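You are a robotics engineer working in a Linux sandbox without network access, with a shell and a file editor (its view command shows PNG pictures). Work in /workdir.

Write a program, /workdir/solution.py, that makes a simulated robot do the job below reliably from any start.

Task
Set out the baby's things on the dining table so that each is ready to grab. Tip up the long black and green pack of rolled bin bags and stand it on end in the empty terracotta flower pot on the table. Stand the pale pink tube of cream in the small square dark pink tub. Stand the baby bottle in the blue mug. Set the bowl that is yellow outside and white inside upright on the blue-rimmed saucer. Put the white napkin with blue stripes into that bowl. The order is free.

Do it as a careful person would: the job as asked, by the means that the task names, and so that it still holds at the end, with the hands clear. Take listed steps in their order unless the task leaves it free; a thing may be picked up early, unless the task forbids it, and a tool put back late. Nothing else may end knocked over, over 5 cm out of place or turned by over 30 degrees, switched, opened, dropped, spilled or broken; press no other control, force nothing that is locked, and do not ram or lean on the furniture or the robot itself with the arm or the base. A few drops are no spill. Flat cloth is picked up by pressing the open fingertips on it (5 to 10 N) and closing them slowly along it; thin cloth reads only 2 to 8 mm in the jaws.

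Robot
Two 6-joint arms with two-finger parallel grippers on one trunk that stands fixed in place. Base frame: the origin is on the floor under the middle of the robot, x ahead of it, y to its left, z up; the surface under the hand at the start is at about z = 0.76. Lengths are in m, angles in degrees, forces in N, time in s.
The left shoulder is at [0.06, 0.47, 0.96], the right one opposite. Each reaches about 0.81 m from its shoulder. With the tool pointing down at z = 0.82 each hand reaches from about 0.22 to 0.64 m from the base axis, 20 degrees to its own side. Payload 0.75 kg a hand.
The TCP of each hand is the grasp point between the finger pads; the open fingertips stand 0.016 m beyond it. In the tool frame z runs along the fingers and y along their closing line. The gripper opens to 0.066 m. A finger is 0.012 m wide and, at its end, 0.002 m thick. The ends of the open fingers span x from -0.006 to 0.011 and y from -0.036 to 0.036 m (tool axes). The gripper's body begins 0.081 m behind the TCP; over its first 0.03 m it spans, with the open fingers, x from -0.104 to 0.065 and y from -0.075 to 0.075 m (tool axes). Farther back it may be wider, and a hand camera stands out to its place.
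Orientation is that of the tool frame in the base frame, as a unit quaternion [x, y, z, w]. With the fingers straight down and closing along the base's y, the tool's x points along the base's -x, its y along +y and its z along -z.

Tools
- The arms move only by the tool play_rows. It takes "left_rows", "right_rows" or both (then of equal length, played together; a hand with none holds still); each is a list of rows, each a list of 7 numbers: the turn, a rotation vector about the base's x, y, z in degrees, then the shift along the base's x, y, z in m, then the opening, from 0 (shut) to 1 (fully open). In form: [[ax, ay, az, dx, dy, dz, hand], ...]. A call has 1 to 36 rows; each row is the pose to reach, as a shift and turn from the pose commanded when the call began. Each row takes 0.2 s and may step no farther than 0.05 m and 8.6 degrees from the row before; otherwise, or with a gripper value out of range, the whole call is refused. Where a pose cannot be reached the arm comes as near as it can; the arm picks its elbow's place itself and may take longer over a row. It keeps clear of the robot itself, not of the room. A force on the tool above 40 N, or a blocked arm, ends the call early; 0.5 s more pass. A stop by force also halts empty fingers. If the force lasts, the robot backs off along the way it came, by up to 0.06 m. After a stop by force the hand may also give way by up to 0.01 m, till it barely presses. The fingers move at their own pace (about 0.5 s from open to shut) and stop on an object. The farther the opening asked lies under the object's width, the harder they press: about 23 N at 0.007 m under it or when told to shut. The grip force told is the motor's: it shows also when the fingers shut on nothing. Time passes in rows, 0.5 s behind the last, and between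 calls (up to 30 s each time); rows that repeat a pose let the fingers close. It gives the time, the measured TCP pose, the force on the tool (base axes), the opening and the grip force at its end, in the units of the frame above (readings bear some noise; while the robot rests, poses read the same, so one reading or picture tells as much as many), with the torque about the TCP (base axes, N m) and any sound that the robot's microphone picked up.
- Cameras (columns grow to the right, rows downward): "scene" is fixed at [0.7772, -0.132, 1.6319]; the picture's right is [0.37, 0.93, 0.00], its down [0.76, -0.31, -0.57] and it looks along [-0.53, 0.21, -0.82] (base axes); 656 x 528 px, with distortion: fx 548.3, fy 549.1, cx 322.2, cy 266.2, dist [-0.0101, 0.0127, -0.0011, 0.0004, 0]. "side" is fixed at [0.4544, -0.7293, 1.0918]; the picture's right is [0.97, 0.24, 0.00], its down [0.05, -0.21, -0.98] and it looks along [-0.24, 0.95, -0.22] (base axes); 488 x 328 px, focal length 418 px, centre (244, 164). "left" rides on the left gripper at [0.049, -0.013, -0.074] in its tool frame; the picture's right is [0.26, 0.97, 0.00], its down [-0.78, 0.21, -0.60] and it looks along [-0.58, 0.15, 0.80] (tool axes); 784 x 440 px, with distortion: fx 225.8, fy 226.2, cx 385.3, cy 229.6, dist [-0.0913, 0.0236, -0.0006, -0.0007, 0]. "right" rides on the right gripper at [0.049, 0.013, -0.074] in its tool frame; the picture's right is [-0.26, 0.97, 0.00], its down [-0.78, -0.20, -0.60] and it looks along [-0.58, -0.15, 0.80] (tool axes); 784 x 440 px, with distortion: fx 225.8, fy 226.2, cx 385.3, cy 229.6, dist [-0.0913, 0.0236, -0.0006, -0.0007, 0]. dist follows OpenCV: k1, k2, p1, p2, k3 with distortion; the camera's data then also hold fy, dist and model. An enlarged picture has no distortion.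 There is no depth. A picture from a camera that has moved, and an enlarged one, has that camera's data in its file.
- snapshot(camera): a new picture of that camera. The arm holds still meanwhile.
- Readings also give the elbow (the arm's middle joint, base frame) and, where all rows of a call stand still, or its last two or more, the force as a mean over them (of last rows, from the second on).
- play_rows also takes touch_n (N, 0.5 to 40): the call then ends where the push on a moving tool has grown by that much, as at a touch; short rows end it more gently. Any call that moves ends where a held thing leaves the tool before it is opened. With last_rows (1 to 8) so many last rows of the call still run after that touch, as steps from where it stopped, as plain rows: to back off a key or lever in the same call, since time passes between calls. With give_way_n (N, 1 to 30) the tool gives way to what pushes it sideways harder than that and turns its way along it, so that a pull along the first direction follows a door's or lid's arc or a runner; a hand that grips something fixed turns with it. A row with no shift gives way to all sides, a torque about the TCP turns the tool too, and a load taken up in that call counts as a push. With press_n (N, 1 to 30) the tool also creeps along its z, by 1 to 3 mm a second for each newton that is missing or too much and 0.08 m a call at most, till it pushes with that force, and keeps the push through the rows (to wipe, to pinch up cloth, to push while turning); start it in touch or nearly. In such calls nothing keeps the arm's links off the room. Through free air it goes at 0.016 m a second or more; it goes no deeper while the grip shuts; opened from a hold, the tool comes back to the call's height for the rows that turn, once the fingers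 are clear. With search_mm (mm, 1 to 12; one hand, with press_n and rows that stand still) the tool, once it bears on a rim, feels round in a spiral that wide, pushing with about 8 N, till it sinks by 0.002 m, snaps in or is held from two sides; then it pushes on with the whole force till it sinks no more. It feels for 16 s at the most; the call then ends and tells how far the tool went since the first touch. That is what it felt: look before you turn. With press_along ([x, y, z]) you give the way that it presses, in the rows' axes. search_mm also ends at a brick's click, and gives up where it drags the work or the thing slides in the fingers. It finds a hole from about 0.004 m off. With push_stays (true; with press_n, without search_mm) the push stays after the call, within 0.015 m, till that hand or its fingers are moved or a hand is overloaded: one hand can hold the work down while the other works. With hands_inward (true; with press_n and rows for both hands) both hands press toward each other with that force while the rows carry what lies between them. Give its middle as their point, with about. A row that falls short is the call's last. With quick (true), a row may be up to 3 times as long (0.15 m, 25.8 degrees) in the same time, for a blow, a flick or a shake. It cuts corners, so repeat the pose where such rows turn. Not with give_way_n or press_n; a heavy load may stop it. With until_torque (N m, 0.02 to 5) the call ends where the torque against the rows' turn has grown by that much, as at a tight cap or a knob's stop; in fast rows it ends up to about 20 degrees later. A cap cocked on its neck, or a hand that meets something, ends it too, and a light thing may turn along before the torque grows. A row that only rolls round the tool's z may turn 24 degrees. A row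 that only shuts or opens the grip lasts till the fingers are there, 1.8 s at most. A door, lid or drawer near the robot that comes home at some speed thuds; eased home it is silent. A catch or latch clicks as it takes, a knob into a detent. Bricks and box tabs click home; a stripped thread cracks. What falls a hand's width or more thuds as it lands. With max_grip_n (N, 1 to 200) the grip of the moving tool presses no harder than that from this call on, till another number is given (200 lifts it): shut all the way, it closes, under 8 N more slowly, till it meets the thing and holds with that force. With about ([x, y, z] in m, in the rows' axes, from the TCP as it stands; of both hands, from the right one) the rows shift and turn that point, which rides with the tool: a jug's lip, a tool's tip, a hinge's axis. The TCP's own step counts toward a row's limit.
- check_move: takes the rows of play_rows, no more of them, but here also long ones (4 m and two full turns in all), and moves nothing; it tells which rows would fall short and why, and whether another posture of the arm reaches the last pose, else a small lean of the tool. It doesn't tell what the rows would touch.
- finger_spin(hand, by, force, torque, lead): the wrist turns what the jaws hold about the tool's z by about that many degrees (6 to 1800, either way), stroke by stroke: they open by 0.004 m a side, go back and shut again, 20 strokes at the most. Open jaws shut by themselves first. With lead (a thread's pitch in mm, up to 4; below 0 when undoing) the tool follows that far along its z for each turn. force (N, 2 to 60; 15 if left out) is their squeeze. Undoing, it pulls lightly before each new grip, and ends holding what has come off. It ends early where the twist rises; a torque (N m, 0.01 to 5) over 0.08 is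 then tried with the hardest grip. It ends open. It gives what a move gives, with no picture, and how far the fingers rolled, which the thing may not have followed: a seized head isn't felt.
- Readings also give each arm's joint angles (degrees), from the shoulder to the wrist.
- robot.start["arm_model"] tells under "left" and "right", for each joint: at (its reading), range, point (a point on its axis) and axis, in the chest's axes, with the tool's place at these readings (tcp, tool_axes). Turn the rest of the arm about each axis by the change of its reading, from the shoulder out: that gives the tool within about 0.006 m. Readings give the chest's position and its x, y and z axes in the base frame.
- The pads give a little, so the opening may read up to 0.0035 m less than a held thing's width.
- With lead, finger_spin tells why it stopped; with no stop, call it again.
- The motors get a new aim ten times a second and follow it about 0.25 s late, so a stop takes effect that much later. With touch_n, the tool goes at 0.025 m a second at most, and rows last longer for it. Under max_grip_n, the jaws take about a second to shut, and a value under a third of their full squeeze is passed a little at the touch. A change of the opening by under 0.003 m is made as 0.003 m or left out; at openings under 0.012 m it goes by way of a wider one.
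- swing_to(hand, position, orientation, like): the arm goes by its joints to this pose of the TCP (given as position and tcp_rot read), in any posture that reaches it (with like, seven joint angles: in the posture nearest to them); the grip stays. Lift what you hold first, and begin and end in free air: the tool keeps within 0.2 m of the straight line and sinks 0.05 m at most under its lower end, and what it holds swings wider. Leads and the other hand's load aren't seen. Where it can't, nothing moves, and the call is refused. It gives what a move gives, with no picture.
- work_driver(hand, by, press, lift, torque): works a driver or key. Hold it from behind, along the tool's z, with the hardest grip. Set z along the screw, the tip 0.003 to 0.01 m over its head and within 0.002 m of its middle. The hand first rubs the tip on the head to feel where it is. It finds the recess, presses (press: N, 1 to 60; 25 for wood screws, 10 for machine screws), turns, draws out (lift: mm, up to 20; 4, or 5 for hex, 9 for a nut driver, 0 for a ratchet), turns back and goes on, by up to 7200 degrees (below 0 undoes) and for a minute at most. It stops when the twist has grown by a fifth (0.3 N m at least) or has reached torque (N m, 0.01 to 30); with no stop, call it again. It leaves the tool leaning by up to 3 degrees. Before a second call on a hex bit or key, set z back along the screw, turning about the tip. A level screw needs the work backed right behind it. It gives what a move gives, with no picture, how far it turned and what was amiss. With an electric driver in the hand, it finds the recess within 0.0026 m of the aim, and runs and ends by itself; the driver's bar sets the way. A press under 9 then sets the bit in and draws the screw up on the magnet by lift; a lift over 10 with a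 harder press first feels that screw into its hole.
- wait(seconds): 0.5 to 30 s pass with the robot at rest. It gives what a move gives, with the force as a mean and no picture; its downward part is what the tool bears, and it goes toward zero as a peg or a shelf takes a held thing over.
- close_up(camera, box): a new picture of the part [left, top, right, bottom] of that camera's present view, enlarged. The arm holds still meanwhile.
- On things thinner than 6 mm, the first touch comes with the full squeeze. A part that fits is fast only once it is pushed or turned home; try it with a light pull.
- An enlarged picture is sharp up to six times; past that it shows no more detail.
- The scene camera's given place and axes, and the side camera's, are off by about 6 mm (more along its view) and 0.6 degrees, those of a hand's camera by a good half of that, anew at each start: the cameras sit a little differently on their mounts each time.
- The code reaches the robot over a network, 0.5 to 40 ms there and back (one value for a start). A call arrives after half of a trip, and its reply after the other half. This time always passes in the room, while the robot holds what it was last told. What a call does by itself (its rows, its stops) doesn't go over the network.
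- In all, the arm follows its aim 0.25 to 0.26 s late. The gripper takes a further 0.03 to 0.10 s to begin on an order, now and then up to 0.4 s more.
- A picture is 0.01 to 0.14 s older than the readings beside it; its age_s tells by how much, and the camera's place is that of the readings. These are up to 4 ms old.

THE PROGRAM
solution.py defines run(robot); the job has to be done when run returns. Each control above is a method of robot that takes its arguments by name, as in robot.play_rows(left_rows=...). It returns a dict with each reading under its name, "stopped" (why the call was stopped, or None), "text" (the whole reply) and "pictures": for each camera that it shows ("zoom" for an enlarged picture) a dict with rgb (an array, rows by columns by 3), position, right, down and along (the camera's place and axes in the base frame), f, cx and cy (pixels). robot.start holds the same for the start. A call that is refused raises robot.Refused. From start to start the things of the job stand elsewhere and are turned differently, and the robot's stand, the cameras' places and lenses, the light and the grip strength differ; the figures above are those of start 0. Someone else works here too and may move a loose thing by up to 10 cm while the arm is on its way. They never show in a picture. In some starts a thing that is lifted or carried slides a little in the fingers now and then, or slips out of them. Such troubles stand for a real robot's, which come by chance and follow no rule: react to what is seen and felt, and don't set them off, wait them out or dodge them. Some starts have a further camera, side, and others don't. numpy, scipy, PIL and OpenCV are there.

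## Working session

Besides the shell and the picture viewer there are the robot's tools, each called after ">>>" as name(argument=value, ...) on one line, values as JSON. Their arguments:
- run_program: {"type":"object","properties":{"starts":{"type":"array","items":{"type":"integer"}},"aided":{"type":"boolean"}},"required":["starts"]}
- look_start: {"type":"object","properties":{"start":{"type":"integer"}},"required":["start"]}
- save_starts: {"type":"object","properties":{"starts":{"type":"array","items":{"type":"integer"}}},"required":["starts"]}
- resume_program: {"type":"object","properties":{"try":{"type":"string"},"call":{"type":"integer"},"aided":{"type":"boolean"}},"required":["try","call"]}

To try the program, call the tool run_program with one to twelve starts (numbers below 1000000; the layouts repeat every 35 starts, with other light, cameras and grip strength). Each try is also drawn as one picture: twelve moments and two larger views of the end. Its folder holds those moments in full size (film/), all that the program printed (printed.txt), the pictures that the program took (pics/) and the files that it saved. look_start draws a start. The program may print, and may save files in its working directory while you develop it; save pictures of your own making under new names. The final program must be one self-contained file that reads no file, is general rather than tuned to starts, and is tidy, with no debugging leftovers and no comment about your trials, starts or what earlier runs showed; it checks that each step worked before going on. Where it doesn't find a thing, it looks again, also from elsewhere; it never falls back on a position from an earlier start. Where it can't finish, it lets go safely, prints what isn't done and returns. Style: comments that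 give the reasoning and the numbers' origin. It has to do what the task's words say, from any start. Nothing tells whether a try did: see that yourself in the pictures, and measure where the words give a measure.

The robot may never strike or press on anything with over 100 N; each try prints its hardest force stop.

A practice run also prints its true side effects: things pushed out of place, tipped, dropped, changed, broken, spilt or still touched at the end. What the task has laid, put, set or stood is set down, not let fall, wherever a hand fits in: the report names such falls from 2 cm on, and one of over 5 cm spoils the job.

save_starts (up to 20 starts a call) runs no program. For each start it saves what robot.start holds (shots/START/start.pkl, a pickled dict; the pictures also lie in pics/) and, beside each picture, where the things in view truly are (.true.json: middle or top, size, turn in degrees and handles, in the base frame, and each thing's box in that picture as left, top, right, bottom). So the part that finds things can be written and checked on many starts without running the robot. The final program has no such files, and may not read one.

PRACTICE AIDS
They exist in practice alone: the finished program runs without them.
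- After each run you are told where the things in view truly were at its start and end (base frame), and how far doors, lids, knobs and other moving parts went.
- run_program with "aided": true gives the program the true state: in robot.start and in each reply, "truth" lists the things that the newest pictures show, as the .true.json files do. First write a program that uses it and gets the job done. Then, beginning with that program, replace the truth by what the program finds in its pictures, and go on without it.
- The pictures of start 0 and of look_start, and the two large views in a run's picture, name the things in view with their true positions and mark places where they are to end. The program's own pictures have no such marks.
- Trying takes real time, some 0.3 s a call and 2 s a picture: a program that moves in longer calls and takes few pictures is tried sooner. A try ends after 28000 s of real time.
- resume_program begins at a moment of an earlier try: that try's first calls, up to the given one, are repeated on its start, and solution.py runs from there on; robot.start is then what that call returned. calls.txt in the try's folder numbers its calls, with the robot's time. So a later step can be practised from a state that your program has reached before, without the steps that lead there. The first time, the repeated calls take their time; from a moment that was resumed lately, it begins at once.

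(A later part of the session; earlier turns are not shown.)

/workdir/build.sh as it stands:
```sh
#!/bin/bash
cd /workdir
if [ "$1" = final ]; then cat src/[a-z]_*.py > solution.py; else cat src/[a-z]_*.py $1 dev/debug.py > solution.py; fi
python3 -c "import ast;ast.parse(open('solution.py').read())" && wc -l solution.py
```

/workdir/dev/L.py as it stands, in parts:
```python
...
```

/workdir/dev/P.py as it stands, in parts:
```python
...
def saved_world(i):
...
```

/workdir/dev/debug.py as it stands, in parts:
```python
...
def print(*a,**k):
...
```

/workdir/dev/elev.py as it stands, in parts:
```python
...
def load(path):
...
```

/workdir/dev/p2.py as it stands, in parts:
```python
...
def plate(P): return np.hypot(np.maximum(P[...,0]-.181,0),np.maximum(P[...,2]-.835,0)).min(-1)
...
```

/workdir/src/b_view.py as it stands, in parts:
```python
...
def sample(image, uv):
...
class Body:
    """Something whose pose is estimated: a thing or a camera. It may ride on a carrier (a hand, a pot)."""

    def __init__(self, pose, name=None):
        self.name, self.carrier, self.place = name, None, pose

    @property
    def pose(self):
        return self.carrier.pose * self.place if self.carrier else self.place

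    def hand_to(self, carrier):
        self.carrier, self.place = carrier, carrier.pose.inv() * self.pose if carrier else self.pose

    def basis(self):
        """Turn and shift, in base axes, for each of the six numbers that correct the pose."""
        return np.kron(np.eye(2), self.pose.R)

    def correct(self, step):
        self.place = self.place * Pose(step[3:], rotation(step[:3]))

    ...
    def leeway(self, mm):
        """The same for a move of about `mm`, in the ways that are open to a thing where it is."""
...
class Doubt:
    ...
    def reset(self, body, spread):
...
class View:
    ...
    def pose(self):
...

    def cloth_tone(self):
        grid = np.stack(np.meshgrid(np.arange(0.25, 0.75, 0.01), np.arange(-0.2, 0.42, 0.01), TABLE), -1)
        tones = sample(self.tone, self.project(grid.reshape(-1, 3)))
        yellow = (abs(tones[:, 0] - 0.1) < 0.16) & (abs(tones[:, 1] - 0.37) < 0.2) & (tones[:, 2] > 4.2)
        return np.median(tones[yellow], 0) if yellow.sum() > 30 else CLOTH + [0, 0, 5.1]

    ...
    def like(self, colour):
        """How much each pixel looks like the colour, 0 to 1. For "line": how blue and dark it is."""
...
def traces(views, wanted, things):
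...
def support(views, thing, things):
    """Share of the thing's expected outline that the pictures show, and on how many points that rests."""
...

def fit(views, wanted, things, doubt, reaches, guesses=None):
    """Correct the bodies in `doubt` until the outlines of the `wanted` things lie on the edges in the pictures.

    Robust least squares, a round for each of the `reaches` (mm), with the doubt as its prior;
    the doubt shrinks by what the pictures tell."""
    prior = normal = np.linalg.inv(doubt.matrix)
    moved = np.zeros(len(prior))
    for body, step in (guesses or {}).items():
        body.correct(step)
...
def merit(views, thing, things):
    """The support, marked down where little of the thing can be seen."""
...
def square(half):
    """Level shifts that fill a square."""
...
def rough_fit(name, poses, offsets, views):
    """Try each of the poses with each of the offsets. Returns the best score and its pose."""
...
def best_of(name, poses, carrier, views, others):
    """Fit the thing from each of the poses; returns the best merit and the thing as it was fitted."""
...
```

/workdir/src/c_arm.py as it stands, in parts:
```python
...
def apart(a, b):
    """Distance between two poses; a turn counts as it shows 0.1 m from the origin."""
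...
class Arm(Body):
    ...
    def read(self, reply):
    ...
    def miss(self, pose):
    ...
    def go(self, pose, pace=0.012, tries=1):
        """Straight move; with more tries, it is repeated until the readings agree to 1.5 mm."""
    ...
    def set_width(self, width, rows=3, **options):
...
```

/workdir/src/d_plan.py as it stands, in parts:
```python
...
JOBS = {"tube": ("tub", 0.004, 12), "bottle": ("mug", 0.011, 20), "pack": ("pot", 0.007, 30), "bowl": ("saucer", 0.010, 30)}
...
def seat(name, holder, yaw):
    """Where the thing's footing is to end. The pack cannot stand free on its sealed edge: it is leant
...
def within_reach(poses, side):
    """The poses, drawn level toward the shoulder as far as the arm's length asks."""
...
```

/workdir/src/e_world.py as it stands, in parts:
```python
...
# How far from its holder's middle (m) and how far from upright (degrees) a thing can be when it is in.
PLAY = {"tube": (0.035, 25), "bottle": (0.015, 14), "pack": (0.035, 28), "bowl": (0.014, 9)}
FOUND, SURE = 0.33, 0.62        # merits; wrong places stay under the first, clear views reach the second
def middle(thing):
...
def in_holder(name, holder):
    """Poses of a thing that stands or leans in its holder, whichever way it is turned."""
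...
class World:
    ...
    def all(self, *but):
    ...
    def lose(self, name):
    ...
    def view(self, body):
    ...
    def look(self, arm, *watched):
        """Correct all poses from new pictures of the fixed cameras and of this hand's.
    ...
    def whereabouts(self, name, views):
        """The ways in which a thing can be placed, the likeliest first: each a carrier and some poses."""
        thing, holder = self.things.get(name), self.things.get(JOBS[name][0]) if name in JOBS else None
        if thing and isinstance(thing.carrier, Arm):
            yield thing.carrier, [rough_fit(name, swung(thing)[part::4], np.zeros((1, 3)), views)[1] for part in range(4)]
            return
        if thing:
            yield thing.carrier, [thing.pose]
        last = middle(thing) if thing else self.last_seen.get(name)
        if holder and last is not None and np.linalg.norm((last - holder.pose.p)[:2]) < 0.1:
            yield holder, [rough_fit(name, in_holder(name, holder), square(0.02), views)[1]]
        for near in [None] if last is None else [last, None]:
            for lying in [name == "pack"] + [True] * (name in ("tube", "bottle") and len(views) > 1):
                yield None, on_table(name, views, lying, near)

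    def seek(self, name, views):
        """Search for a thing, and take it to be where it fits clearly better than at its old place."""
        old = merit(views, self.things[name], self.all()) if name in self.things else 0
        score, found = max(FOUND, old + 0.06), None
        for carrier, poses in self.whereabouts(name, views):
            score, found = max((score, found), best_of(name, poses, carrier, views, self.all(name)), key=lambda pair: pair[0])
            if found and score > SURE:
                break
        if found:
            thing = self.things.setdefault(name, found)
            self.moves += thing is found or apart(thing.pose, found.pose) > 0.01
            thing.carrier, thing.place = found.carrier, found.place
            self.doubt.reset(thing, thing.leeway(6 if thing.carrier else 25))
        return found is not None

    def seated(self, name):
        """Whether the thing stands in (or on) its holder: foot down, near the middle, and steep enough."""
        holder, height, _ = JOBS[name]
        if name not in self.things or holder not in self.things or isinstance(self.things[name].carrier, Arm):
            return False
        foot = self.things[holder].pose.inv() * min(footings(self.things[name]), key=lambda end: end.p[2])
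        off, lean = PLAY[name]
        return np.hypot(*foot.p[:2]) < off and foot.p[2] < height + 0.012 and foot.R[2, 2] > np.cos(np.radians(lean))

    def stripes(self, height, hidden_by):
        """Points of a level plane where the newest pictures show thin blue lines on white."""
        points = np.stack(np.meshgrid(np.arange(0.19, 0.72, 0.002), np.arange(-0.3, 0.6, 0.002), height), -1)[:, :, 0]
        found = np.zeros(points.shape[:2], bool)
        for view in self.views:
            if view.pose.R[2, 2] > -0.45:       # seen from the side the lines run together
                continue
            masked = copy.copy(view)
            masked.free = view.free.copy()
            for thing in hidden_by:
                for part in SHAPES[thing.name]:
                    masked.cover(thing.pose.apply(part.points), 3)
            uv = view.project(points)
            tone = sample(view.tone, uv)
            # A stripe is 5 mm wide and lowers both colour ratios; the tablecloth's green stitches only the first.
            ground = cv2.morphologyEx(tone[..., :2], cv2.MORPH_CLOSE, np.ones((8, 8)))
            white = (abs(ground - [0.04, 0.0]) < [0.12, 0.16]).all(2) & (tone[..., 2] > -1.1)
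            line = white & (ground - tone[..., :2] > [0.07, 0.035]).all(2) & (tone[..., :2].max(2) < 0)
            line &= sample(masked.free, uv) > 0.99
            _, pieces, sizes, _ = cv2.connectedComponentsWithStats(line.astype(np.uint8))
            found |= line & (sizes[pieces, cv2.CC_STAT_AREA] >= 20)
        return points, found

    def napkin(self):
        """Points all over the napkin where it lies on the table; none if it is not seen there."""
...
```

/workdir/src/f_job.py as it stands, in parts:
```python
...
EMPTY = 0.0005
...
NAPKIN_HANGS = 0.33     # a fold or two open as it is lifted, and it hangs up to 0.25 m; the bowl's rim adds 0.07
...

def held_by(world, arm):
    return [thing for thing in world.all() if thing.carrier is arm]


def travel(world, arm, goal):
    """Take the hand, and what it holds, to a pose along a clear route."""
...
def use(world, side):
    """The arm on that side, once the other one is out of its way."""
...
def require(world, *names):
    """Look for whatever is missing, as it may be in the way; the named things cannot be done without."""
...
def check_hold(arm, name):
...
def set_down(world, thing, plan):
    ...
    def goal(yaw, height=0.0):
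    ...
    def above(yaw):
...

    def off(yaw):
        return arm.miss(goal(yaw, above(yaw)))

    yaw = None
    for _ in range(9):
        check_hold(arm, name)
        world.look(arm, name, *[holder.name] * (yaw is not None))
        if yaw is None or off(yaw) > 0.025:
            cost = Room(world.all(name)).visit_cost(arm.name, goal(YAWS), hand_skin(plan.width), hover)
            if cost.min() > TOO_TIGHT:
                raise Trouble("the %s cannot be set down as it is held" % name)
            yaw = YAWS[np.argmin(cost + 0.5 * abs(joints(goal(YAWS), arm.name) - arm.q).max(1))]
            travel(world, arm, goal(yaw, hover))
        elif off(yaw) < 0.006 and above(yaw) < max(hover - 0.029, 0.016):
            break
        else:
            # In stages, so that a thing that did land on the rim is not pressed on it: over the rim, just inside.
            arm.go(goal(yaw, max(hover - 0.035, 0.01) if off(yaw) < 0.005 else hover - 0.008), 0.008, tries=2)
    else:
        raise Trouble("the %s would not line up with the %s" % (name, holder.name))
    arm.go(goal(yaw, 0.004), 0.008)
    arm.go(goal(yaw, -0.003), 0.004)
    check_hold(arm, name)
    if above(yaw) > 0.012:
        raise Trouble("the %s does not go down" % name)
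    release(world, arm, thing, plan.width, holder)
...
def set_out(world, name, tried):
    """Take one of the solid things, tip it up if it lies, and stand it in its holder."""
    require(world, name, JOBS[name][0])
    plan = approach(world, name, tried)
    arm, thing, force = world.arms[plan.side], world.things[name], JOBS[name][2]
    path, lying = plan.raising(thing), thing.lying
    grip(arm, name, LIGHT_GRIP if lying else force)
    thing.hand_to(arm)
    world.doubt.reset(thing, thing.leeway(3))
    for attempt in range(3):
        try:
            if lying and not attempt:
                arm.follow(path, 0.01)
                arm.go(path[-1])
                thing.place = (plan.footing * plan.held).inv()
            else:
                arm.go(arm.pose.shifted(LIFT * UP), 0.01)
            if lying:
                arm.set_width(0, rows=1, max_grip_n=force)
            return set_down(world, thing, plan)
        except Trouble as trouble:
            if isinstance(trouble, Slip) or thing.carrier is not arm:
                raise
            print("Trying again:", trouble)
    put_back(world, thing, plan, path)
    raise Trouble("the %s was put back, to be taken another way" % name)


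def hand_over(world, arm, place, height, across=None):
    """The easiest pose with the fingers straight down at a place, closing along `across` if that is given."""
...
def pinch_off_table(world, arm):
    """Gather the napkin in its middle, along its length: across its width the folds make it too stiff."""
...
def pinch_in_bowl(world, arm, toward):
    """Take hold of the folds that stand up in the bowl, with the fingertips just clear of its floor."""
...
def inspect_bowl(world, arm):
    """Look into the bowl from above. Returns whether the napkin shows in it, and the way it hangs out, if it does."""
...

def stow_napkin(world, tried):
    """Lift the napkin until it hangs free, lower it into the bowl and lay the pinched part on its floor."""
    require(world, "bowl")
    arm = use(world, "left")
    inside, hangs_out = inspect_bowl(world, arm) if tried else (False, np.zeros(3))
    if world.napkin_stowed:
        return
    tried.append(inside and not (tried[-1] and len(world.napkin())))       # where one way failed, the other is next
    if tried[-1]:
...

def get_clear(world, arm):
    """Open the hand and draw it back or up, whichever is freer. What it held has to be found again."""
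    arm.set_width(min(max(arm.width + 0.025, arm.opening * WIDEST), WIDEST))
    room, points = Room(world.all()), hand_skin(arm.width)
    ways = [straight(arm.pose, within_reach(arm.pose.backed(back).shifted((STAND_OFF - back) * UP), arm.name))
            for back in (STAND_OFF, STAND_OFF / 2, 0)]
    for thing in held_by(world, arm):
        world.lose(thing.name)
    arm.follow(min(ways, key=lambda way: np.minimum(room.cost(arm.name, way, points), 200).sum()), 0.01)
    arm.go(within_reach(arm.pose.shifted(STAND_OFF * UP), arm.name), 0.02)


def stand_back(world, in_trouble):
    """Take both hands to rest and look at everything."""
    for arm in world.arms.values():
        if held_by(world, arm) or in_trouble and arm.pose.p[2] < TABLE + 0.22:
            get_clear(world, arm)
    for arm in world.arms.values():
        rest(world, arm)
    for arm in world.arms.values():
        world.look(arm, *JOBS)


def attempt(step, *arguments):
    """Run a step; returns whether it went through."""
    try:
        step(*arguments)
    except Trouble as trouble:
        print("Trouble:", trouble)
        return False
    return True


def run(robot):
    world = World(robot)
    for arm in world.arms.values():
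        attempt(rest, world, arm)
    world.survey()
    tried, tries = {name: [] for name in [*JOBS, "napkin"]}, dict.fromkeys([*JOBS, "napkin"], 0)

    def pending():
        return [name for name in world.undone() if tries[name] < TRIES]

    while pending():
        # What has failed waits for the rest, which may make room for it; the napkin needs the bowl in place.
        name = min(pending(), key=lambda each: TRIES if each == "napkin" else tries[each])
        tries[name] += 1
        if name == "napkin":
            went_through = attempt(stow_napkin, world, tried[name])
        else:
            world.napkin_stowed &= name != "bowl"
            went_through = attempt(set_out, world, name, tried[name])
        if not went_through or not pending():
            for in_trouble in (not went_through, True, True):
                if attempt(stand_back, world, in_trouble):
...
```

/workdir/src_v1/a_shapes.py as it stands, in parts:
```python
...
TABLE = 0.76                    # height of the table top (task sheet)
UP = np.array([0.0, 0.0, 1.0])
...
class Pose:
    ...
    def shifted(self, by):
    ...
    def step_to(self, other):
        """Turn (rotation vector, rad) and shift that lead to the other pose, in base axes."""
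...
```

```bash
cd /workdir && rm -rf src_v2 && cp -r src src_v2 && python3 - <<'E'
import re
def sub(f,a,b):
    s=open(f).read(); assert s.count(a)==1,(f,a,s.count(a)); open(f,'w').write(s.replace(a,b))
# --- views
sub('src/b_view.py','''    def cloth_tone(self):''','''    @property
    def steep(self):
        """Whether it looks down on the table; from the side, things and lines run together."""
        return self.pose.R[2, 2] < -0.45

    def cloth_tone(self):''')
sub('src/b_view.py','''def fit(views, wanted, things, doubt, reaches, guesses=None):''','''def absent(views, thing, things):
    """Whether the pictures show other colours where the thing should be. A missing outline alone does not
    tell that: there is none where the black pack is seen against the black plate."""
    right = total = 0.0
    for trace in traces(views, [thing], things):
        if trace.colour != "line":
            inside = trace.uv - (1.5 + 2 * trace.scale[:, None]) * trace.normal
            right += trace.weight * sample(trace.view.like(trace.colour), inside).sum()
            total += trace.weight * len(inside)
    return right < 0.5 * total - 3


def fit(views, wanted, things, doubt, reaches, guesses=None):''')
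sub('src/e_world.py','''            if view.pose.R[2, 2] > -0.45:       # seen from the side the lines run together
                continue
''','')
sub('src/e_world.py','''        for view in self.views:
            masked''','''        for view in (view for view in self.views if view.steep):
            masked''')
sub('src/e_world.py','''        last = middle(thing) if thing else self.last_seen.get(name)
        if holder and last is not None and np.linalg.norm((last - holder.pose.p)[:2]) < 0.1:
            yield holder, [rough_fit(name, in_holder(name, holder), square(0.02), views)[1]]
        for near''','''        last = middle(thing) if thing else self.last_seen.get(name)
        if holder and last is not None:
            yield holder, [rough_fit(name, in_holder(name, holder), square(0.02), views)[1]]
        if thing and thing.carrier and not absent(views, thing, self.all()):
            return
        for near''')
sub('src/e_world.py','''            score, found = max((score, found), best_of(name, poses, carrier, views, self.all(name)), key=lambda pair: pair[0])
            if found and score > SURE:''','''            fits, candidate = best_of(name, poses, carrier, views, self.all(name))
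            # The side camera alone cannot tell how far away a thing is.
            if fits > score and np.prod(support([view for view in views if view.steep], candidate, self.all(name) + [candidate])) > 6:
                score, found = fits, candidate
            if found and score > SURE:''')
sub('src/e_world.py','"pack": (0.035, 28)','"pack": (0.035, 35)')
sub('src/f_job.py','''    def off(yaw):
        return arm.miss(goal(yaw, above(yaw)))

    yaw = None''','''    def off(yaw):
        """How far the foot is from over its seat, and half a millimetre more for each degree of wrong lean."""
        step = (thing.pose * plan.footing).step_to(seat(name, holder, yaw))
        return np.linalg.norm(step[3:5]) + 0.03 * np.linalg.norm(step[:3])

    yaw, entered = None, max(hover - 0.035, 0.01)''')
sub('src/f_job.py','''        elif off(yaw) < 0.006 and above(yaw) < max(hover - 0.029, 0.016):''','''        elif off(yaw) < 0.008 and above(yaw) < entered + 0.008:''')
sub('src/f_job.py','goal(yaw, max(hover - 0.035, 0.01) if off','goal(yaw, entered if off')
sub('src/f_job.py','''    require(world, name, JOBS[name][0])
    plan =''','''    require(world, name, JOBS[name][0])
    if world.seated(name):
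        return
    plan =''')
sub('src/f_job.py','''    for arm in world.arms.values():
        world.look(arm, *JOBS)
''','''    for arm in world.arms.values():
        world.look(arm, *JOBS)
    for thing in world.all():
        if absent(world.views, thing, world.all()) and merit(world.views, thing, world.all()) < FOUND:
            world.lose(thing.name)
''')
E
cat > dev/m2.py <<'E'
import sys; sys.path.insert(0,'dev')
from P import *
def fill(views,thing,things):
    right=total=0
    for trace in traces(views,[thing],things):
        if trace.colour!='line':
            inside=trace.uv-(1.5+2*trace.scale[:,None])*trace.normal
            right+=trace.weight*sample(trace.view.like(trace.colour),inside).sum(); total+=trace.weight*len(inside)
    return right/max(total,1),total
rng=np.random.default_rng(0)
for i in map(int,sys.argv[1:]):
    w,V=saved_world(i); out=[]
    for n,t in w.things.items():
        a=fill(V,t,w.all()); f=[]
        for k in range(4):
            ang=rng.uniform(0,6.28); b=Body(t.pose.shifted(np.array([np.cos(ang),np.sin(ang),0])*.07),n)
            f.append(absent(V,b,w.all(n)+[b]))
        out.append('%s %.2f%s %d'%(n[:4],a[0],'!' if absent(V,t,w.all()) else '',sum(f)))
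    print(i,' | '.join(out),flush=True)
E
python3 dev/m2.py $(seq 0 39)
```

```text
0 pot 0.98 4 | tub 0.92 4 | tiss 0.71 4 | tube 0.85 4 | bott 0.78 4 | mug 0.87 4 | sauc 0.85 2 | bowl 0.95 3 | pack 0.81 4
1 pot 1.00 2 | tub 0.97 4 | tiss 0.86 4 | tube 0.85 4 | bott 0.74 4 | mug 0.89 4 | sauc 0.66 1 | bowl 1.00 2 | pack 0.79 3
2 pot 0.99 4 | tub 0.93 4 | tiss 0.72 4 | tube 0.60 4 | bott 0.72 4 | mug 0.91 4 | sauc 0.94 4 | bowl 1.00 2 | pack 0.80 4
3 pot 0.99 4 | tub 0.87 4 | tiss 0.81 4 | tube 0.84 4 | bott 0.72 4 | mug 0.85 4 | sauc 0.70 2 | bowl 0.97 4 | pack 0.79 4
4 pot 0.98 2 | tub 0.97 4 | tiss 0.86 4 | tube 0.86 4 | bott 0.78 4 | mug 0.99 4 | sauc 0.82 3 | bowl 1.00 4 | pack 0.69 3
5 pot 0.97 4 | tub 0.95 3 | tiss 0.76 4 | tube 0.88 4 | bott 0.68 4 | mug 0.98 3 | sauc 0.77 2 | bowl 1.00 4 | pack 0.83 3
6 pot 0.98 3 | tub 0.86 4 | tiss 0.72 4 | tube 0.83 4 | bott 0.76 4 | mug 0.91 4 | sauc 0.74 2 | bowl 0.98 0 | pack 0.73 4
7 pot 0.98 3 | tub 0.96 4 | tiss 0.64 4 | tube 0.95 4 | bott 0.79 4 | mug 0.92 4 | sauc 0.91 1 | bowl 1.00 4 | pack 0.87 4
8 pot 0.99 4 | tub 0.94 4 | tiss 0.79 3 | tube 0.93 4 | bott 0.76 4 | mug 0.93 4 | sauc 0.53 3 | bowl 1.00 2
9 pot 1.00 4 | tub 0.82 4 | tiss 0.82 4 | tube 0.95 4 | bott 0.83 4 | mug 1.00 4 | sauc 0.81 1 | bowl 0.92 4 | pack 0.82 4
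10 pot 1.00 4 | tub 0.93 3 | tiss 0.72 4 | tube 0.82 4 | bott 0.65 4 | mug 0.86 4 | sauc 0.84 1 | bowl 0.89 4 | pack 0.79 3
11 pot 0.99 2 | tub 0.96 4 | tiss 0.67 4 | tube 0.95 4 | bott 0.80 4 | mug 0.93 4 | sauc 0.79 2 | bowl 1.00 1 | pack 0.59 4
12 pot 1.00 4 | tub 0.89 4 | tiss 0.82 2 | tube 0.91 4 | bott 0.74 4 | mug 0.96 4 | sauc 0.84 1 | bowl 1.00 3 | pack 0.79 4
13 pot 1.00 3 | tub 0.82 3 | tiss 0.73 4 | tube 0.85 4 | bott 0.73 4 | mug 0.86 3 | sauc 0.81 2 | bowl 0.95 4 | pack 0.62 4
14 pot 0.98 3 | tub 0.94 3 | tiss 0.74 4 | tube 0.90 4 | bott 0.73 4 | mug 0.76 3 | sauc 0.71 3 | bowl 1.00 3 | pack 0.86 4
15 pot 0.96 3 | tub 0.85 4 | tiss 0.70 4 | tube 0.83 4 | bott 0.67 4 | mug 0.75 4 | sauc 0.85 1 | bowl 0.95 2 | pack 0.84 4
16 pot 1.00 4 | tub 0.67 4 | tiss 0.69 3 | bott 0.84 4 | mug 0.99 4 | tube 0.91 4 | sauc 0.61 2 | bowl 1.00 3 | pack 0.65 4
17 pot 0.98 4 | tub 0.94 4 | tiss 0.71 4 | bott 0.74 4 | mug 0.85 3 | tube 0.74 4 | sauc 0.87 1 | bowl 1.00 4 | pack 0.83 4
18 pot 0.99 4 | tub 0.88 4 | tiss 0.76 4 | tube 0.75 4 | bott 0.72 4 | mug 0.97 4 | sauc 0.72 4 | bowl 0.99 0 | pack 0.77 4
19 pot 1.00 4 | tub 0.89 4 | tiss 0.75 4 | tube 0.87 4 | bott 0.88 4 | mug 0.86 4 | sauc 0.66 1 | bowl 1.00 4
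20 pot 0.95 4 | tub 0.92 4 | tiss 0.78 4 | tube 0.79 4 | bott 0.77 4 | mug 0.93 4 | sauc 0.62 3 | bowl 1.00 3 | pack 0.89 4
21 pot 1.00 4 | tub 0.92 3 | tiss 0.63 4 | tube 0.83 4 | bott 0.68 4 | mug 0.85 4 | sauc 0.75 2 | bowl 0.99 3 | pack 0.86 4
22 pot 0.98 4 | tub 0.93 4 | tiss 0.69 4 | tube 0.87 4 | bott 0.76 4 | mug 0.96 4 | sauc 0.72 0 | bowl 1.00 1 | pack 0.77 4
23 pot 1.00 4 | tub 0.79 4 | tiss 0.75 4 | tube 0.74 4 | bott 0.74 4 | mug 0.86 2 | sauc 0.78 3 | bowl 0.82 3 | pack 0.47! 4
24 pot 0.98 2 | tub 0.91 4 | tiss 0.72 4 | tube 0.80 4 | bott 0.73 4 | mug 0.85 4 | sauc 0.80 1 | bowl 0.99 2 | pack 0.80 4
25 pot 0.98 4 | tub 0.97 4 | tiss 0.58 4 | tube 0.96 4 | bott 0.77 4 | mug 0.98 4 | sauc 0.51 2 | bowl 1.00 3 | pack 0.77 4
26 pot 0.85 4 | tub 0.94 4 | tiss 0.75 2 | tube 0.82 3 | bott 0.76 4 | mug 0.85 4 | sauc 0.83 0 | bowl 0.95 4 | pack 0.90 4
27 pot 0.99 4 | tub 0.86 3 | tiss 0.63 4 | tube 0.87 3 | bott 0.75 4 | mug 0.93 4 | sauc 0.86 1 | bowl 0.97 3 | pack 0.87 4
28 pot 1.00 3 | tub 0.93 4 | tube 0.76 4 | bott 0.72 4 | mug 0.98 4 | tiss 0.77 4 | sauc 0.66 0 | bowl 1.00 4 | pack 0.77 3
29 pot 0.98 4 | tub 0.73 4 | tiss 0.67 4 | tube 0.87 4 | bott 0.68 4 | mug 0.98 2 | sauc 0.97 3 | bowl 1.00 4 | pack 0.85 3
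30 pot 0.99 3 | tub 0.76 4 | tiss 0.72 4 | tube 0.81 4 | bott 0.65 4 | mug 0.82 4 | sauc 0.90 2 | bowl 0.97 0 | pack 0.75 4
31 pot 0.98 4 | tub 0.81 4 | tiss 0.73 4 | tube 0.77 4 | bott 0.76 4 | mug 0.90 4 | sauc 0.84 2 | bowl 1.00 2 | pack 0.75 4
32 pot 0.99 3 | tub 0.93 4 | tiss 0.78 2 | tube 0.72 4 | bott 0.79 4 | mug 0.82 4 | sauc 0.71 2 | bowl 1.00 4 | pack 0.75 4
33 pot 1.00 3 | tub 0.91 4 | tiss 0.69 4 | tube 0.83 4 | bott 0.77 4 | mug 0.88 4 | sauc 0.81 2 | bowl 0.99 2 | pack 0.75 4
34 pot 0.98 3 | tub 0.93 4 | tiss 0.72 4 | tube 0.93 4 | bott 0.78 4 | mug 0.92 4 | sauc 0.81 0 | bowl 1.00 4 | pack 0.87 4
35 pot 0.95 3 | tub 0.94 4 | tiss 0.68 4 | tube 0.89 4 | bott 0.82 4 | mug 0.92 4 | sauc 0.78 1 | bowl 1.00 4 | pack 0.79 3
36 pot 1.00 2 | tub 0.99 4 | tiss 0.85 4 | tube 0.82 4 | bott 0.78 4 | mug 0.87 4 | sauc 0.63 4 | bowl 0.96 1 | pack 0.71 4
37 pot 0.98 3 | tub 0.93 4 | tiss 0.75 4 | tube 0.63 4 | bott 0.79 4 | mug 0.96 4 | sauc 0.83 0 | bowl 1.00 1 | pack 0.84 4
38 pot 0.99 4 | tub 0.92 4 | tiss 0.70 4 | tube 0.94 4 | bott 0.79 4 | mug 1.00 4 | sauc 0.81 2 | bowl 1.00 3 | pack 0.84 4
39 pot 1.00 3 | tub 0.99 3 | tiss 0.80 4 | tube 0.88 4 | bott 0.76 4 | mug 0.89 4 | sauc 0.58 3 | bowl 0.95 3
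```

```bash
cd /workdir && python3 - <<'E'
def sub(f,a,b):
    s=open(f).read(); assert s.count(a)==1,(f,a,s.count(a)); open(f,'w').write(s.replace(a,b))
sub('src/e_world.py','''        if thing and thing.carrier and not absent(views, thing, self.all()):
            return
''','')
s=open('src/e_world.py').read()
a=s.index('    def seek(self'); b=s.index('    def seated(self')
s=s[:a]+'''    def seek(self, name, views):
        """Search for a thing, and take it to be where it fits clearly better than at its old place."""
        thing, others, found = self.things.get(name), self.all(name), None
        score = max(FOUND, merit(views, thing, self.all()) + 0.06) if thing else FOUND
        # What was put in its holder and still shows its colour there is given up only for a clear sight of it elsewhere.
        settled = thing and thing.carrier and not absent(views, thing, self.all())
        for carrier, poses in self.whereabouts(name, views):
            fits, candidate = best_of(name, poses, carrier, views, others)
            if fits > max(score, SURE if settled and not carrier else 0):
                if np.prod(support([view for view in views if view.steep], candidate, others + [candidate])) > 6:
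                    score, found = fits, candidate
            if found and score > SURE:
                break
        if found:
            thing = self.things.setdefault(name, found)
            self.moves += thing is found or apart(thing.pose, found.pose) > 0.01
            thing.carrier, thing.place = found.carrier, found.place
            self.doubt.reset(thing, thing.leeway(6 if thing.carrier else 25))
        return found is not None

    def lose_doubtful(self):
        """Give up the places that the newest pictures contradict, so that those things are sought from elsewhere."""
        for thing in self.all(*[each.carrier.name for each in self.all() if each.carrier]):
            share, total = support(self.views, thing, self.all())
            if total > 20 and share < (0.3 if absent(self.views, thing, self.all()) else 0.12):
                self.lose(thing.name)

'''+s[b:]
open('src/e_world.py','w').write(s)
sub('src/f_job.py','''    for thing in world.all():
        if absent(world.views, thing, world.all()) and merit(world.views, thing, world.all()) < FOUND:
            world.lose(thing.name)
''','''    world.lose_doubtful()
''')
E
grep -n "steep" src/*.py; for r in 015_start71 015_start54; do dev/L.py $r -s | tail -32 | cut -c1-170; done
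```

```text
src/b_view.py:118:    def steep(self):
src/b_view.py:231:        # The colour says which edge it is, the steepest change says exactly where it lies.
src/d_plan.py:143:    against the pot's rim, with its foot toward that side so that it stays steep."""
src/e_world.py:137:                if np.prod(support([view for view in views if view.steep], candidate, others + [candidate])) > 6:
src/e_world.py:156:        """Whether the thing stands in (or on) its holder: foot down, near the middle, and steep enough."""
src/e_world.py:168:        for view in (view for view in self.views if view.steep):
 7.9 #7 survey pot 0.85 tub 0.81 tissue box 0.59 mug 0.68 tube 0.80 bottle 0.83 saucer 0.70 bowl 0.81 pack 0.67
 7.9 #7 PLAN tube left cost 4.8 (([-0., 0., -100.]), ([0., 0., 92.]), ([0., 0., -100.]), (0.056))
 45.0 #41 PLAN bottle right cost 3.1 (([-0., -0., -100.]), ([0., 0., 124.]), ([0., 0., -100.]), (0.066))
 85.5 #79 PLAN pack left cost 36.2 (([-25.7, 13.7, -95.7]), ([0., 0., 143.]), ([-68.3, 18.3, -70.7]), (0.066))
125.8 #104 PLAN pack left cost 24.3 (([-25.5, 4.4, -96.6]), ([0., 0., 143.]), ([-68.3, 18.3, -70.7]), (0.066))
172.3 #148 PLAN bowl left cost 2.8 (([9.2, -25.6, -96.2]), ([-20.9, 57.3, 56. ]), ([9.4, -25.9, -96.1]), (0.036))
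230.5 #198 press [432. 417.2 777.1] w 65.8 [-5.9, 0.5, 10.4]
234.7 #199 press [434. 417.1 777.3] w 1.7 [-5.2, 1.3, 14.0]
239.3 #201 press [436. 416.4 777.2] w 65.8 [-9.6, 1.2, 9.6]
246.2 #202 press [439.1 416.4 777.3] w 2.3 [-7.4, 0.7, 11.3]
270.9 #217 BOWL share 0.266 out 0.0 cm2 [0. 0. 0.] table 0 [[0.316, 0.377, 0.812], [0.285, 0.437, 0.82], [0.216, 0.409, 0.822], [0.235, 0.339, 0.808]]
279.9 #225 seek pack 0.44 2.3s ->0.54 by [14.2 -5.8 -2.8] tilt 20
279.9 #225 PRINT All five things are set out.
279.9 #225 END real 1306 s {'play_rows': (104, 1073), 'snapshotscene': (40, 66), 'snapshotside': (40, 40), 'snapshotleft': (32, 50), 'snapshotright': (9, 13)}
 8.0 #7 seek tub 0.45 0.3s ->0.81 by [1. -4.5 0. ] tilt 0
 8.0 #7 survey pot 0.83 tub 0.80 tissue box 0.60 mug 0.58 tube 0.75 bottle 0.74 saucer 0.80 bowl 0.80 pack 0.41
 8.0 #7 PLAN tube right cost 6.1 (([-49.9, -3.9, -86.6]), ([0., 0., 92.]), ([50. , -0. , -86.6]), (0.056))
 56.6 #45 PLAN bottle right cost 3.3 (([-0., 0., -100.]), ([0., 0., 124.]), ([0., 0., -100.]), (0.066))
 82.1 #69 seek pack 0.30 2.4s ->0.37 by [-0.9 0.9 -1.1] tilt 90
 97.4 #81 PLAN pack left cost 258.0 (([-17.3, 1.4, -98.5]), ([0., 0., 143.]), ([-69.6, -12.3, -70.7]), (0.066))
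144.0 #106 PLAN pack left cost 25.9 (([-12. , 10.5, -98.7]), ([0., 0., 143.]), ([-49.8, 4.4, -86.6]), (0.066))
193.1 #131 PLAN pack left cost 10.6 (([-8.7, -0.8, -99.6]), ([0., 0., 143.]), ([-70.4, 6.2, -70.7]), (0.066))
253.5 #177 PLAN bowl left cost 2.3 (([-0.2, -27.2, -96.2]), ([0., 61., 56.]), ([0. , -27.6, -96.1]), (0.036))
304.9 #223 press [435.9 419.1 776.6] w 66.0 [4.6, 1.3, 8.8]
313.9 #224 press [436.4 418.8 776.7] w 2.6 [1.4, 0.3, 14.1]
318.6 #226 press [438.6 418.7 776.9] w 65.8 [-11.4, 2.3, 10.7]
328.0 #227 press [440.5 418.4 776.7] w 2.6 [-2.2, 0.1, 13.2]
358.4 #242 BOWL share 0.207 out 0.0 cm2 [0. 0. 0.] table 0 [[0.312, 0.331, 0.812], [0.28, 0.394, 0.797], [0.225, 0.38, 0.794], [0.226, 0.306, 0.812]]
367.4 #250 PRINT All five things are set out.
367.4 #250 END real 1750 s {'play_rows': (117, 1442), 'snapshotscene': (44, 83), 'snapshotside': (44, 48), 'snapshotleft': (25, 47), 'snapshotright': (20, 34)}
```

```bash
cd /workdir && python3 - <<'E'
import json,os,pickle
for i in range(35):
    T={}
    for c in('left','right','side','scene'):
        f=f'shots/{i}/pics/000_{c}.true.json'
        if os.path.exists(f):
            for t in json.load(open(f))['things']: T[t['name']]=t
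    st=pickle.load(open(f'shots/{i}/start.pkl','rb'))
    def c(n):
        t=T.get(n)
        if not t: return '    -    '
        p=t.get('centre') or [sum(x)/4 for x in zip(*t['corners'])]
        return '%4d,%4d'%(p[0]*1000,p[1]*1000)
    print('%2d'%i,'S' if 'side' in st['pictures'] else '-',' | '.join(k+' '+c(n) for k,n in dict(nap='napkin',sau='saucer',bowl='breakfast bowl',pack='roll of bin bags',pot='flower pot',tube='hand cream tube',tub='sponge caddy',bot='baby bottle',mug='tea mug').items()))
E
```

```text
 0 S nap  431, 421 | sau  270, 350 | bowl  536,  71 | pack  229, 160 | pot  370, 160 | tube  323, -73 | tub  323,  27 | bot  280,-149 | mug  410,-124
 1 S nap  431, 421 | sau  261, 387 | bowl  527,   8 | pack  229, 160 | pot  341, 191 | tube  230,  24 | tub  342,  36 | bot  272,-130 | mug  370,-114
 2 S nap  431, 421 | sau  270, 350 | bowl  551, 143 | pack  229, 160 | pot  371, 170 | tube  282, -50 | tub  340,  40 | bot  240,-163 | mug  462, -89
 3 S nap  481, 371 | sau  320, 300 | bowl  599,  48 | pack  279, 110 | pot  391,  92 | tube  308, -83 | tub  393, -47 | bot  325,-153 | mug  449,-192
 4 S nap  431, 421 | sau  263, 365 | bowl  527, 147 | pack  235, 157 | pot  359, 153 | tube  244, -31 | tub  351,  26 | bot  232,-119 | mug  377,-104
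 5 S nap  431, 371 | sau  270, 300 | bowl  512,  34 | pack  229, 110 | pot  340, 109 | tube  239, -38 | tub  338, -13 | bot  299,-157 | mug  399,-182
 6 S nap  481, 371 | sau  320, 300 | bowl  596, 107 | pack  279, 110 | pot  416, 131 | tube  305, -34 | tub  477, -37 | bot  287,-196 | mug  430,-197
 7 S nap  431, 371 | sau  270, 300 | bowl  464,  -6 | pack  229, 110 | pot  436, 173 | tube  272,-126 | tub  333, -14 | bot  248,-200 | mug  448,-149
 8 S nap  431, 421 | sau  270, 350 | bowl  542,  12 | pack  245, 161 | pot  489, 208 | tube  266,  -1 | tub  366,  28 | bot  257,-167 | mug  400,-144
 9 S nap  481, 421 | sau  314, 356 | bowl  553, -66 | pack  279, 160 | pot  502, 204 | tube  343, 108 | tub  405,   7 | bot  329,-112 | mug  419,-135
10 S nap  431, 421 | sau  269, 376 | bowl  564, 110 | pack  229, 160 | pot  370, 160 | tube  238,  30 | tub  356,  23 | bot  235,-161 | mug  382,-136
11 S nap  481, 421 | sau  305, 390 | bowl  601, 137 | pack  312, 146 | pot  420, 160 | tube  304, -52 | tub  411,  24 | bot  289,-167 | mug  436,-129
12 S nap  481, 421 | sau  316, 385 | bowl  591,  56 | pack  279, 160 | pot  401, 150 | tube  296, -40 | tub  424,  25 | bot  287,-150 | mug  405,-136
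13 S nap  481, 371 | sau  320, 300 | bowl  596,  63 | pack  294,  86 | pot  420, 110 | tube  310, -91 | tub  461, -20 | bot  323,-178 | mug  446,-157
14 S nap  431, 421 | sau  270, 350 | bowl  527,  52 | pack  233, 123 | pot  452, 233 | tube  266, -35 | tub  365,   8 | bot  285,-142 | mug  395,-129
15 S nap  431, 421 | sau  270, 350 | bowl  550,  38 | pack  238, 146 | pot  471, 209 | tube  245,   6 | tub  398,  37 | bot  266, -99 | mug  404,-103
16 S nap  481, 371 | sau  323, 347 | bowl  581, -54 | pack  349, 106 | pot  540, 133 | tube  355,-130 | tub  388, -53 | bot  292, -84 | mug  420,-164
17 S nap  431, 371 | sau  270, 300 | bowl  511,  17 | pack  229, 110 | pot  370, 110 | tube  281,-105 | tub  307, -36 | bot  254,-207 | mug  471,-136
18 S nap  431, 371 | sau  253, 290 | bowl  572, 136 | pack  229, 110 | pot  348, 131 | tube  317,-134 | tub  371, -24 | bot  243,-116 | mug  514,-129
19 S nap  431, 421 | sau  257, 349 | bowl  538, 138 | pack  223,  94 | pot  376, 171 | tube  304, -45 | tub  359,  32 | bot  231,-136 | mug  436,-110
20 S nap  431, 421 | sau  260, 340 | bowl  548,  61 | pack  251, 124 | pot  427, 220 | tube  253, -49 | tub  359,  31 | bot  303,-154 | mug  463, -95
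21 S nap  431, 421 | sau  270, 350 | bowl  538, 127 | pack  229, 160 | pot  370, 197 | tube  242,  -3 | tub  347,  52 | bot  282, -82 | mug  407,-125
22 S nap  481, 371 | sau  320, 300 | bowl  604,  65 | pack  279, 110 | pot  453, 127 | tube  330, -91 | tub  368, -10 | bot  312,-160 | mug  445,-162
23 S nap  481, 371 | sau  306, 285 | bowl  593, 140 | pack  296,  76 | pot  410, 104 | tube  309, -64 | tub  429, -56 | bot  283,-158 | mug  395,-189
24 S nap  481, 371 | sau  320, 300 | bowl  596,  62 | pack  279, 110 | pot  385, 125 | tube  306, -38 | tub  402, -18 | bot  282,-135 | mug  486,-150
25 S nap  481, 371 | sau  314, 334 | bowl  561,  23 | pack  279, 110 | pot  520, 178 | tube  283, -91 | tub  395,   8 | bot  332,-192 | mug  512,-125
26 S nap  481, 371 | sau  320, 300 | bowl  547,  -9 | pack  277,  98 | pot  388, 122 | tube  335,-142 | tub  414, -41 | bot  306,-206 | mug  458,-193
27 S nap  431, 371 | sau  270, 300 | bowl  551,  41 | pack  218, 122 | pot  372,  96 | tube  246, -65 | tub  340, -30 | bot  247,-143 | mug  361,-137
28 S nap  481, 371 | sau  323, 342 | bowl  567,  54 | pack  279, 110 | pot  393, 120 | tube  285, -44 | tub  415, -19 | bot  291,-168 | mug  406,-191
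29 S nap  431, 421 | sau  270, 350 | bowl  555, 112 | pack  229, 160 | pot  351, 183 | tube  250, -28 | tub  347,  13 | bot  262,-146 | mug  531, -91
30 S nap  481, 371 | sau  320, 300 | bowl  605, 127 | pack  282,  99 | pot  417, 126 | tube  296, -41 | tub  390, -30 | bot  329,-154 | mug  512,-118
31 S nap  431, 421 | sau  270, 350 | bowl  542,  19 | pack  229, 160 | pot  377, 192 | tube  261, -51 | tub  361,   8 | bot  244,-151 | mug  375,-139
32 S nap  431, 421 | sau  270, 350 | bowl  510,  96 | pack  221, 173 | pot  473, 262 | tube  337, -64 | tub  371,  75 | bot  249,-154 | mug  516, -89
33 S nap  481, 421 | sau  320, 350 | bowl  603, 169 | pack  279, 160 | pot  420, 160 | tube  315, -52 | tub  416,  16 | bot  329,-147 | mug  445,-152
34 S nap  481, 371 | sau  316, 298 | bowl  571, 109 | pack  279, 110 | pot  397, 129 | tube  282, -29 | tub  359, -48 | bot  289,-177 | mug  508,-127
```

```bash
cd /workdir && python3 - <<'E'
import pickle,os
for i in range(35,40): print(i,list(pickle.load(open(f'shots/{i}/start.pkl','rb'))['pictures']), os.listdir(f'shots/{i}/pics')[:12])
E
ls shots; python3 - <<'E'
def sub(f,a,b):
    s=open(f).read(); assert s.count(a)==1,(f,a,s.count(a)); open(f,'w').write(s.replace(a,b))
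s=open('/workdir/src/f_job.py').read()
a=s.index('def stow_napkin('); b=s.index('def get_clear(')
s=s[:a]+'''def lower_napkin(world, arm, aside):
    """Lift the pinched napkin until it hangs free, and let it down into the bowl until the pinch is near its floor."""
    arm.go(within_reach(arm.pose.shifted((TABLE + NAPKIN_HANGS - arm.pose.p[2]) * UP), arm.name), 0.02)
    for _ in range(3):
        check_hold(arm, "napkin")
        bowl = world.things["bowl"].pose.p
        pose = hand_over(world, arm, bowl, bowl[2] + 0.04)
        travel(world, arm, pose.shifted((NAPKIN_HANGS - 0.04) * UP + aside))
        world.look(arm)
        if np.linalg.norm(world.things["bowl"].pose.p - bowl) < 0.015:
            break
    check_hold(arm, "napkin")
    arm.go(pose.shifted(0.1 * UP + aside), 0.015)
    arm.go(pose.shifted(world.things["bowl"].pose.p - bowl))


def stow_napkin(world, tried):
    """Put the napkin into the bowl, or put it in anew if it hangs out."""
    require(world, "bowl")
    arm = use(world, "left")        # that side of the table holds the napkin and the saucer
    inside, hangs_out = inspect_bowl(world, arm) if tried else (False, np.zeros(3))
    if world.napkin_stowed:
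        return
    tried.append(inside and not (tried[-1] and len(world.napkin())))       # where one way failed, the other is next
    if tried[-1]:
        pinch_in_bowl(world, arm, hangs_out)
    else:
        pinch_off_table(world, arm)
    check_hold(arm, "napkin")
    taken = arm.pose
    # A part that hung out before is likely to hang to that side again, so the hand keeps to the other.
    if not attempt(lower_napkin, world, arm, -0.035 * hangs_out) and arm.width > EMPTY:
        travel(world, arm, taken.shifted(0.02 * UP))
    arm.set_width(0.04)
    arm.go(within_reach(arm.pose.shifted(0.1 * UP), arm.name))
    inspect_bowl(world, arm)


'''+s[b:]
a=s.index('def attempt('); b=s.index('def run(')
att=s[a:b]; s=s[:a]+s[b:]
s=s.replace('def held_by(',att+'def held_by(')
open('/workdir/src/f_job.py','w').write(s)
E
./build.sh
```

```text
35 ['scene', 'right', 'left', 'side'] ['000_scene.png', '000_left.json', '000_left.png', '000_side.true.json', '000_scene.json', '000_scene.true.json', '000_right.true.json', '000_right.png', '000_left.true.json', '000_side.json', '000_right.json', '000_side.png']
36 ['scene', 'right', 'left', 'side'] ['000_scene.png', '000_left.json', '000_left.png', '000_side.true.json', '000_scene.json', '000_scene.true.json', '000_right.true.json', '000_right.png', '000_left.true.json', '000_side.json', '000_right.json', '000_side.png']
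37 ['scene', 'right', 'left', 'side'] ['000_scene.png', '000_left.json', '000_left.png', '000_side.true.json', '000_scene.json', '000_scene.true.json', '000_right.true.json', '000_right.png', '000_left.true.json', '000_side.json', '000_right.json', '000_side.png']
38 ['scene', 'right', 'left', 'side'] ['000_scene.png', '000_left.json', '000_left.png', '000_side.true.json', '000_scene.json', '000_scene.true.json', '000_right.true.json', '000_right.png', '000_left.true.json', '000_side.json', '000_right.json', '000_side.png']
39 ['scene', 'right', 'left', 'side'] ['000_scene.png', '000_left.json', '000_left.png', '000_side.true.json', '000_scene.json', '000_scene.true.json', '000_right.true.json', '000_right.png', '000_left.true.json', '000_side.json', '000_right.json', '000_side.png']
0
1
10
11
12
13
14
15
16
17
18
19
2
20
21
22
23
24
25
26
27
28
29
3
30
31
32
33
34
35
36
37
38
39
4
5
6
7
8
9
1638 solution.py
```

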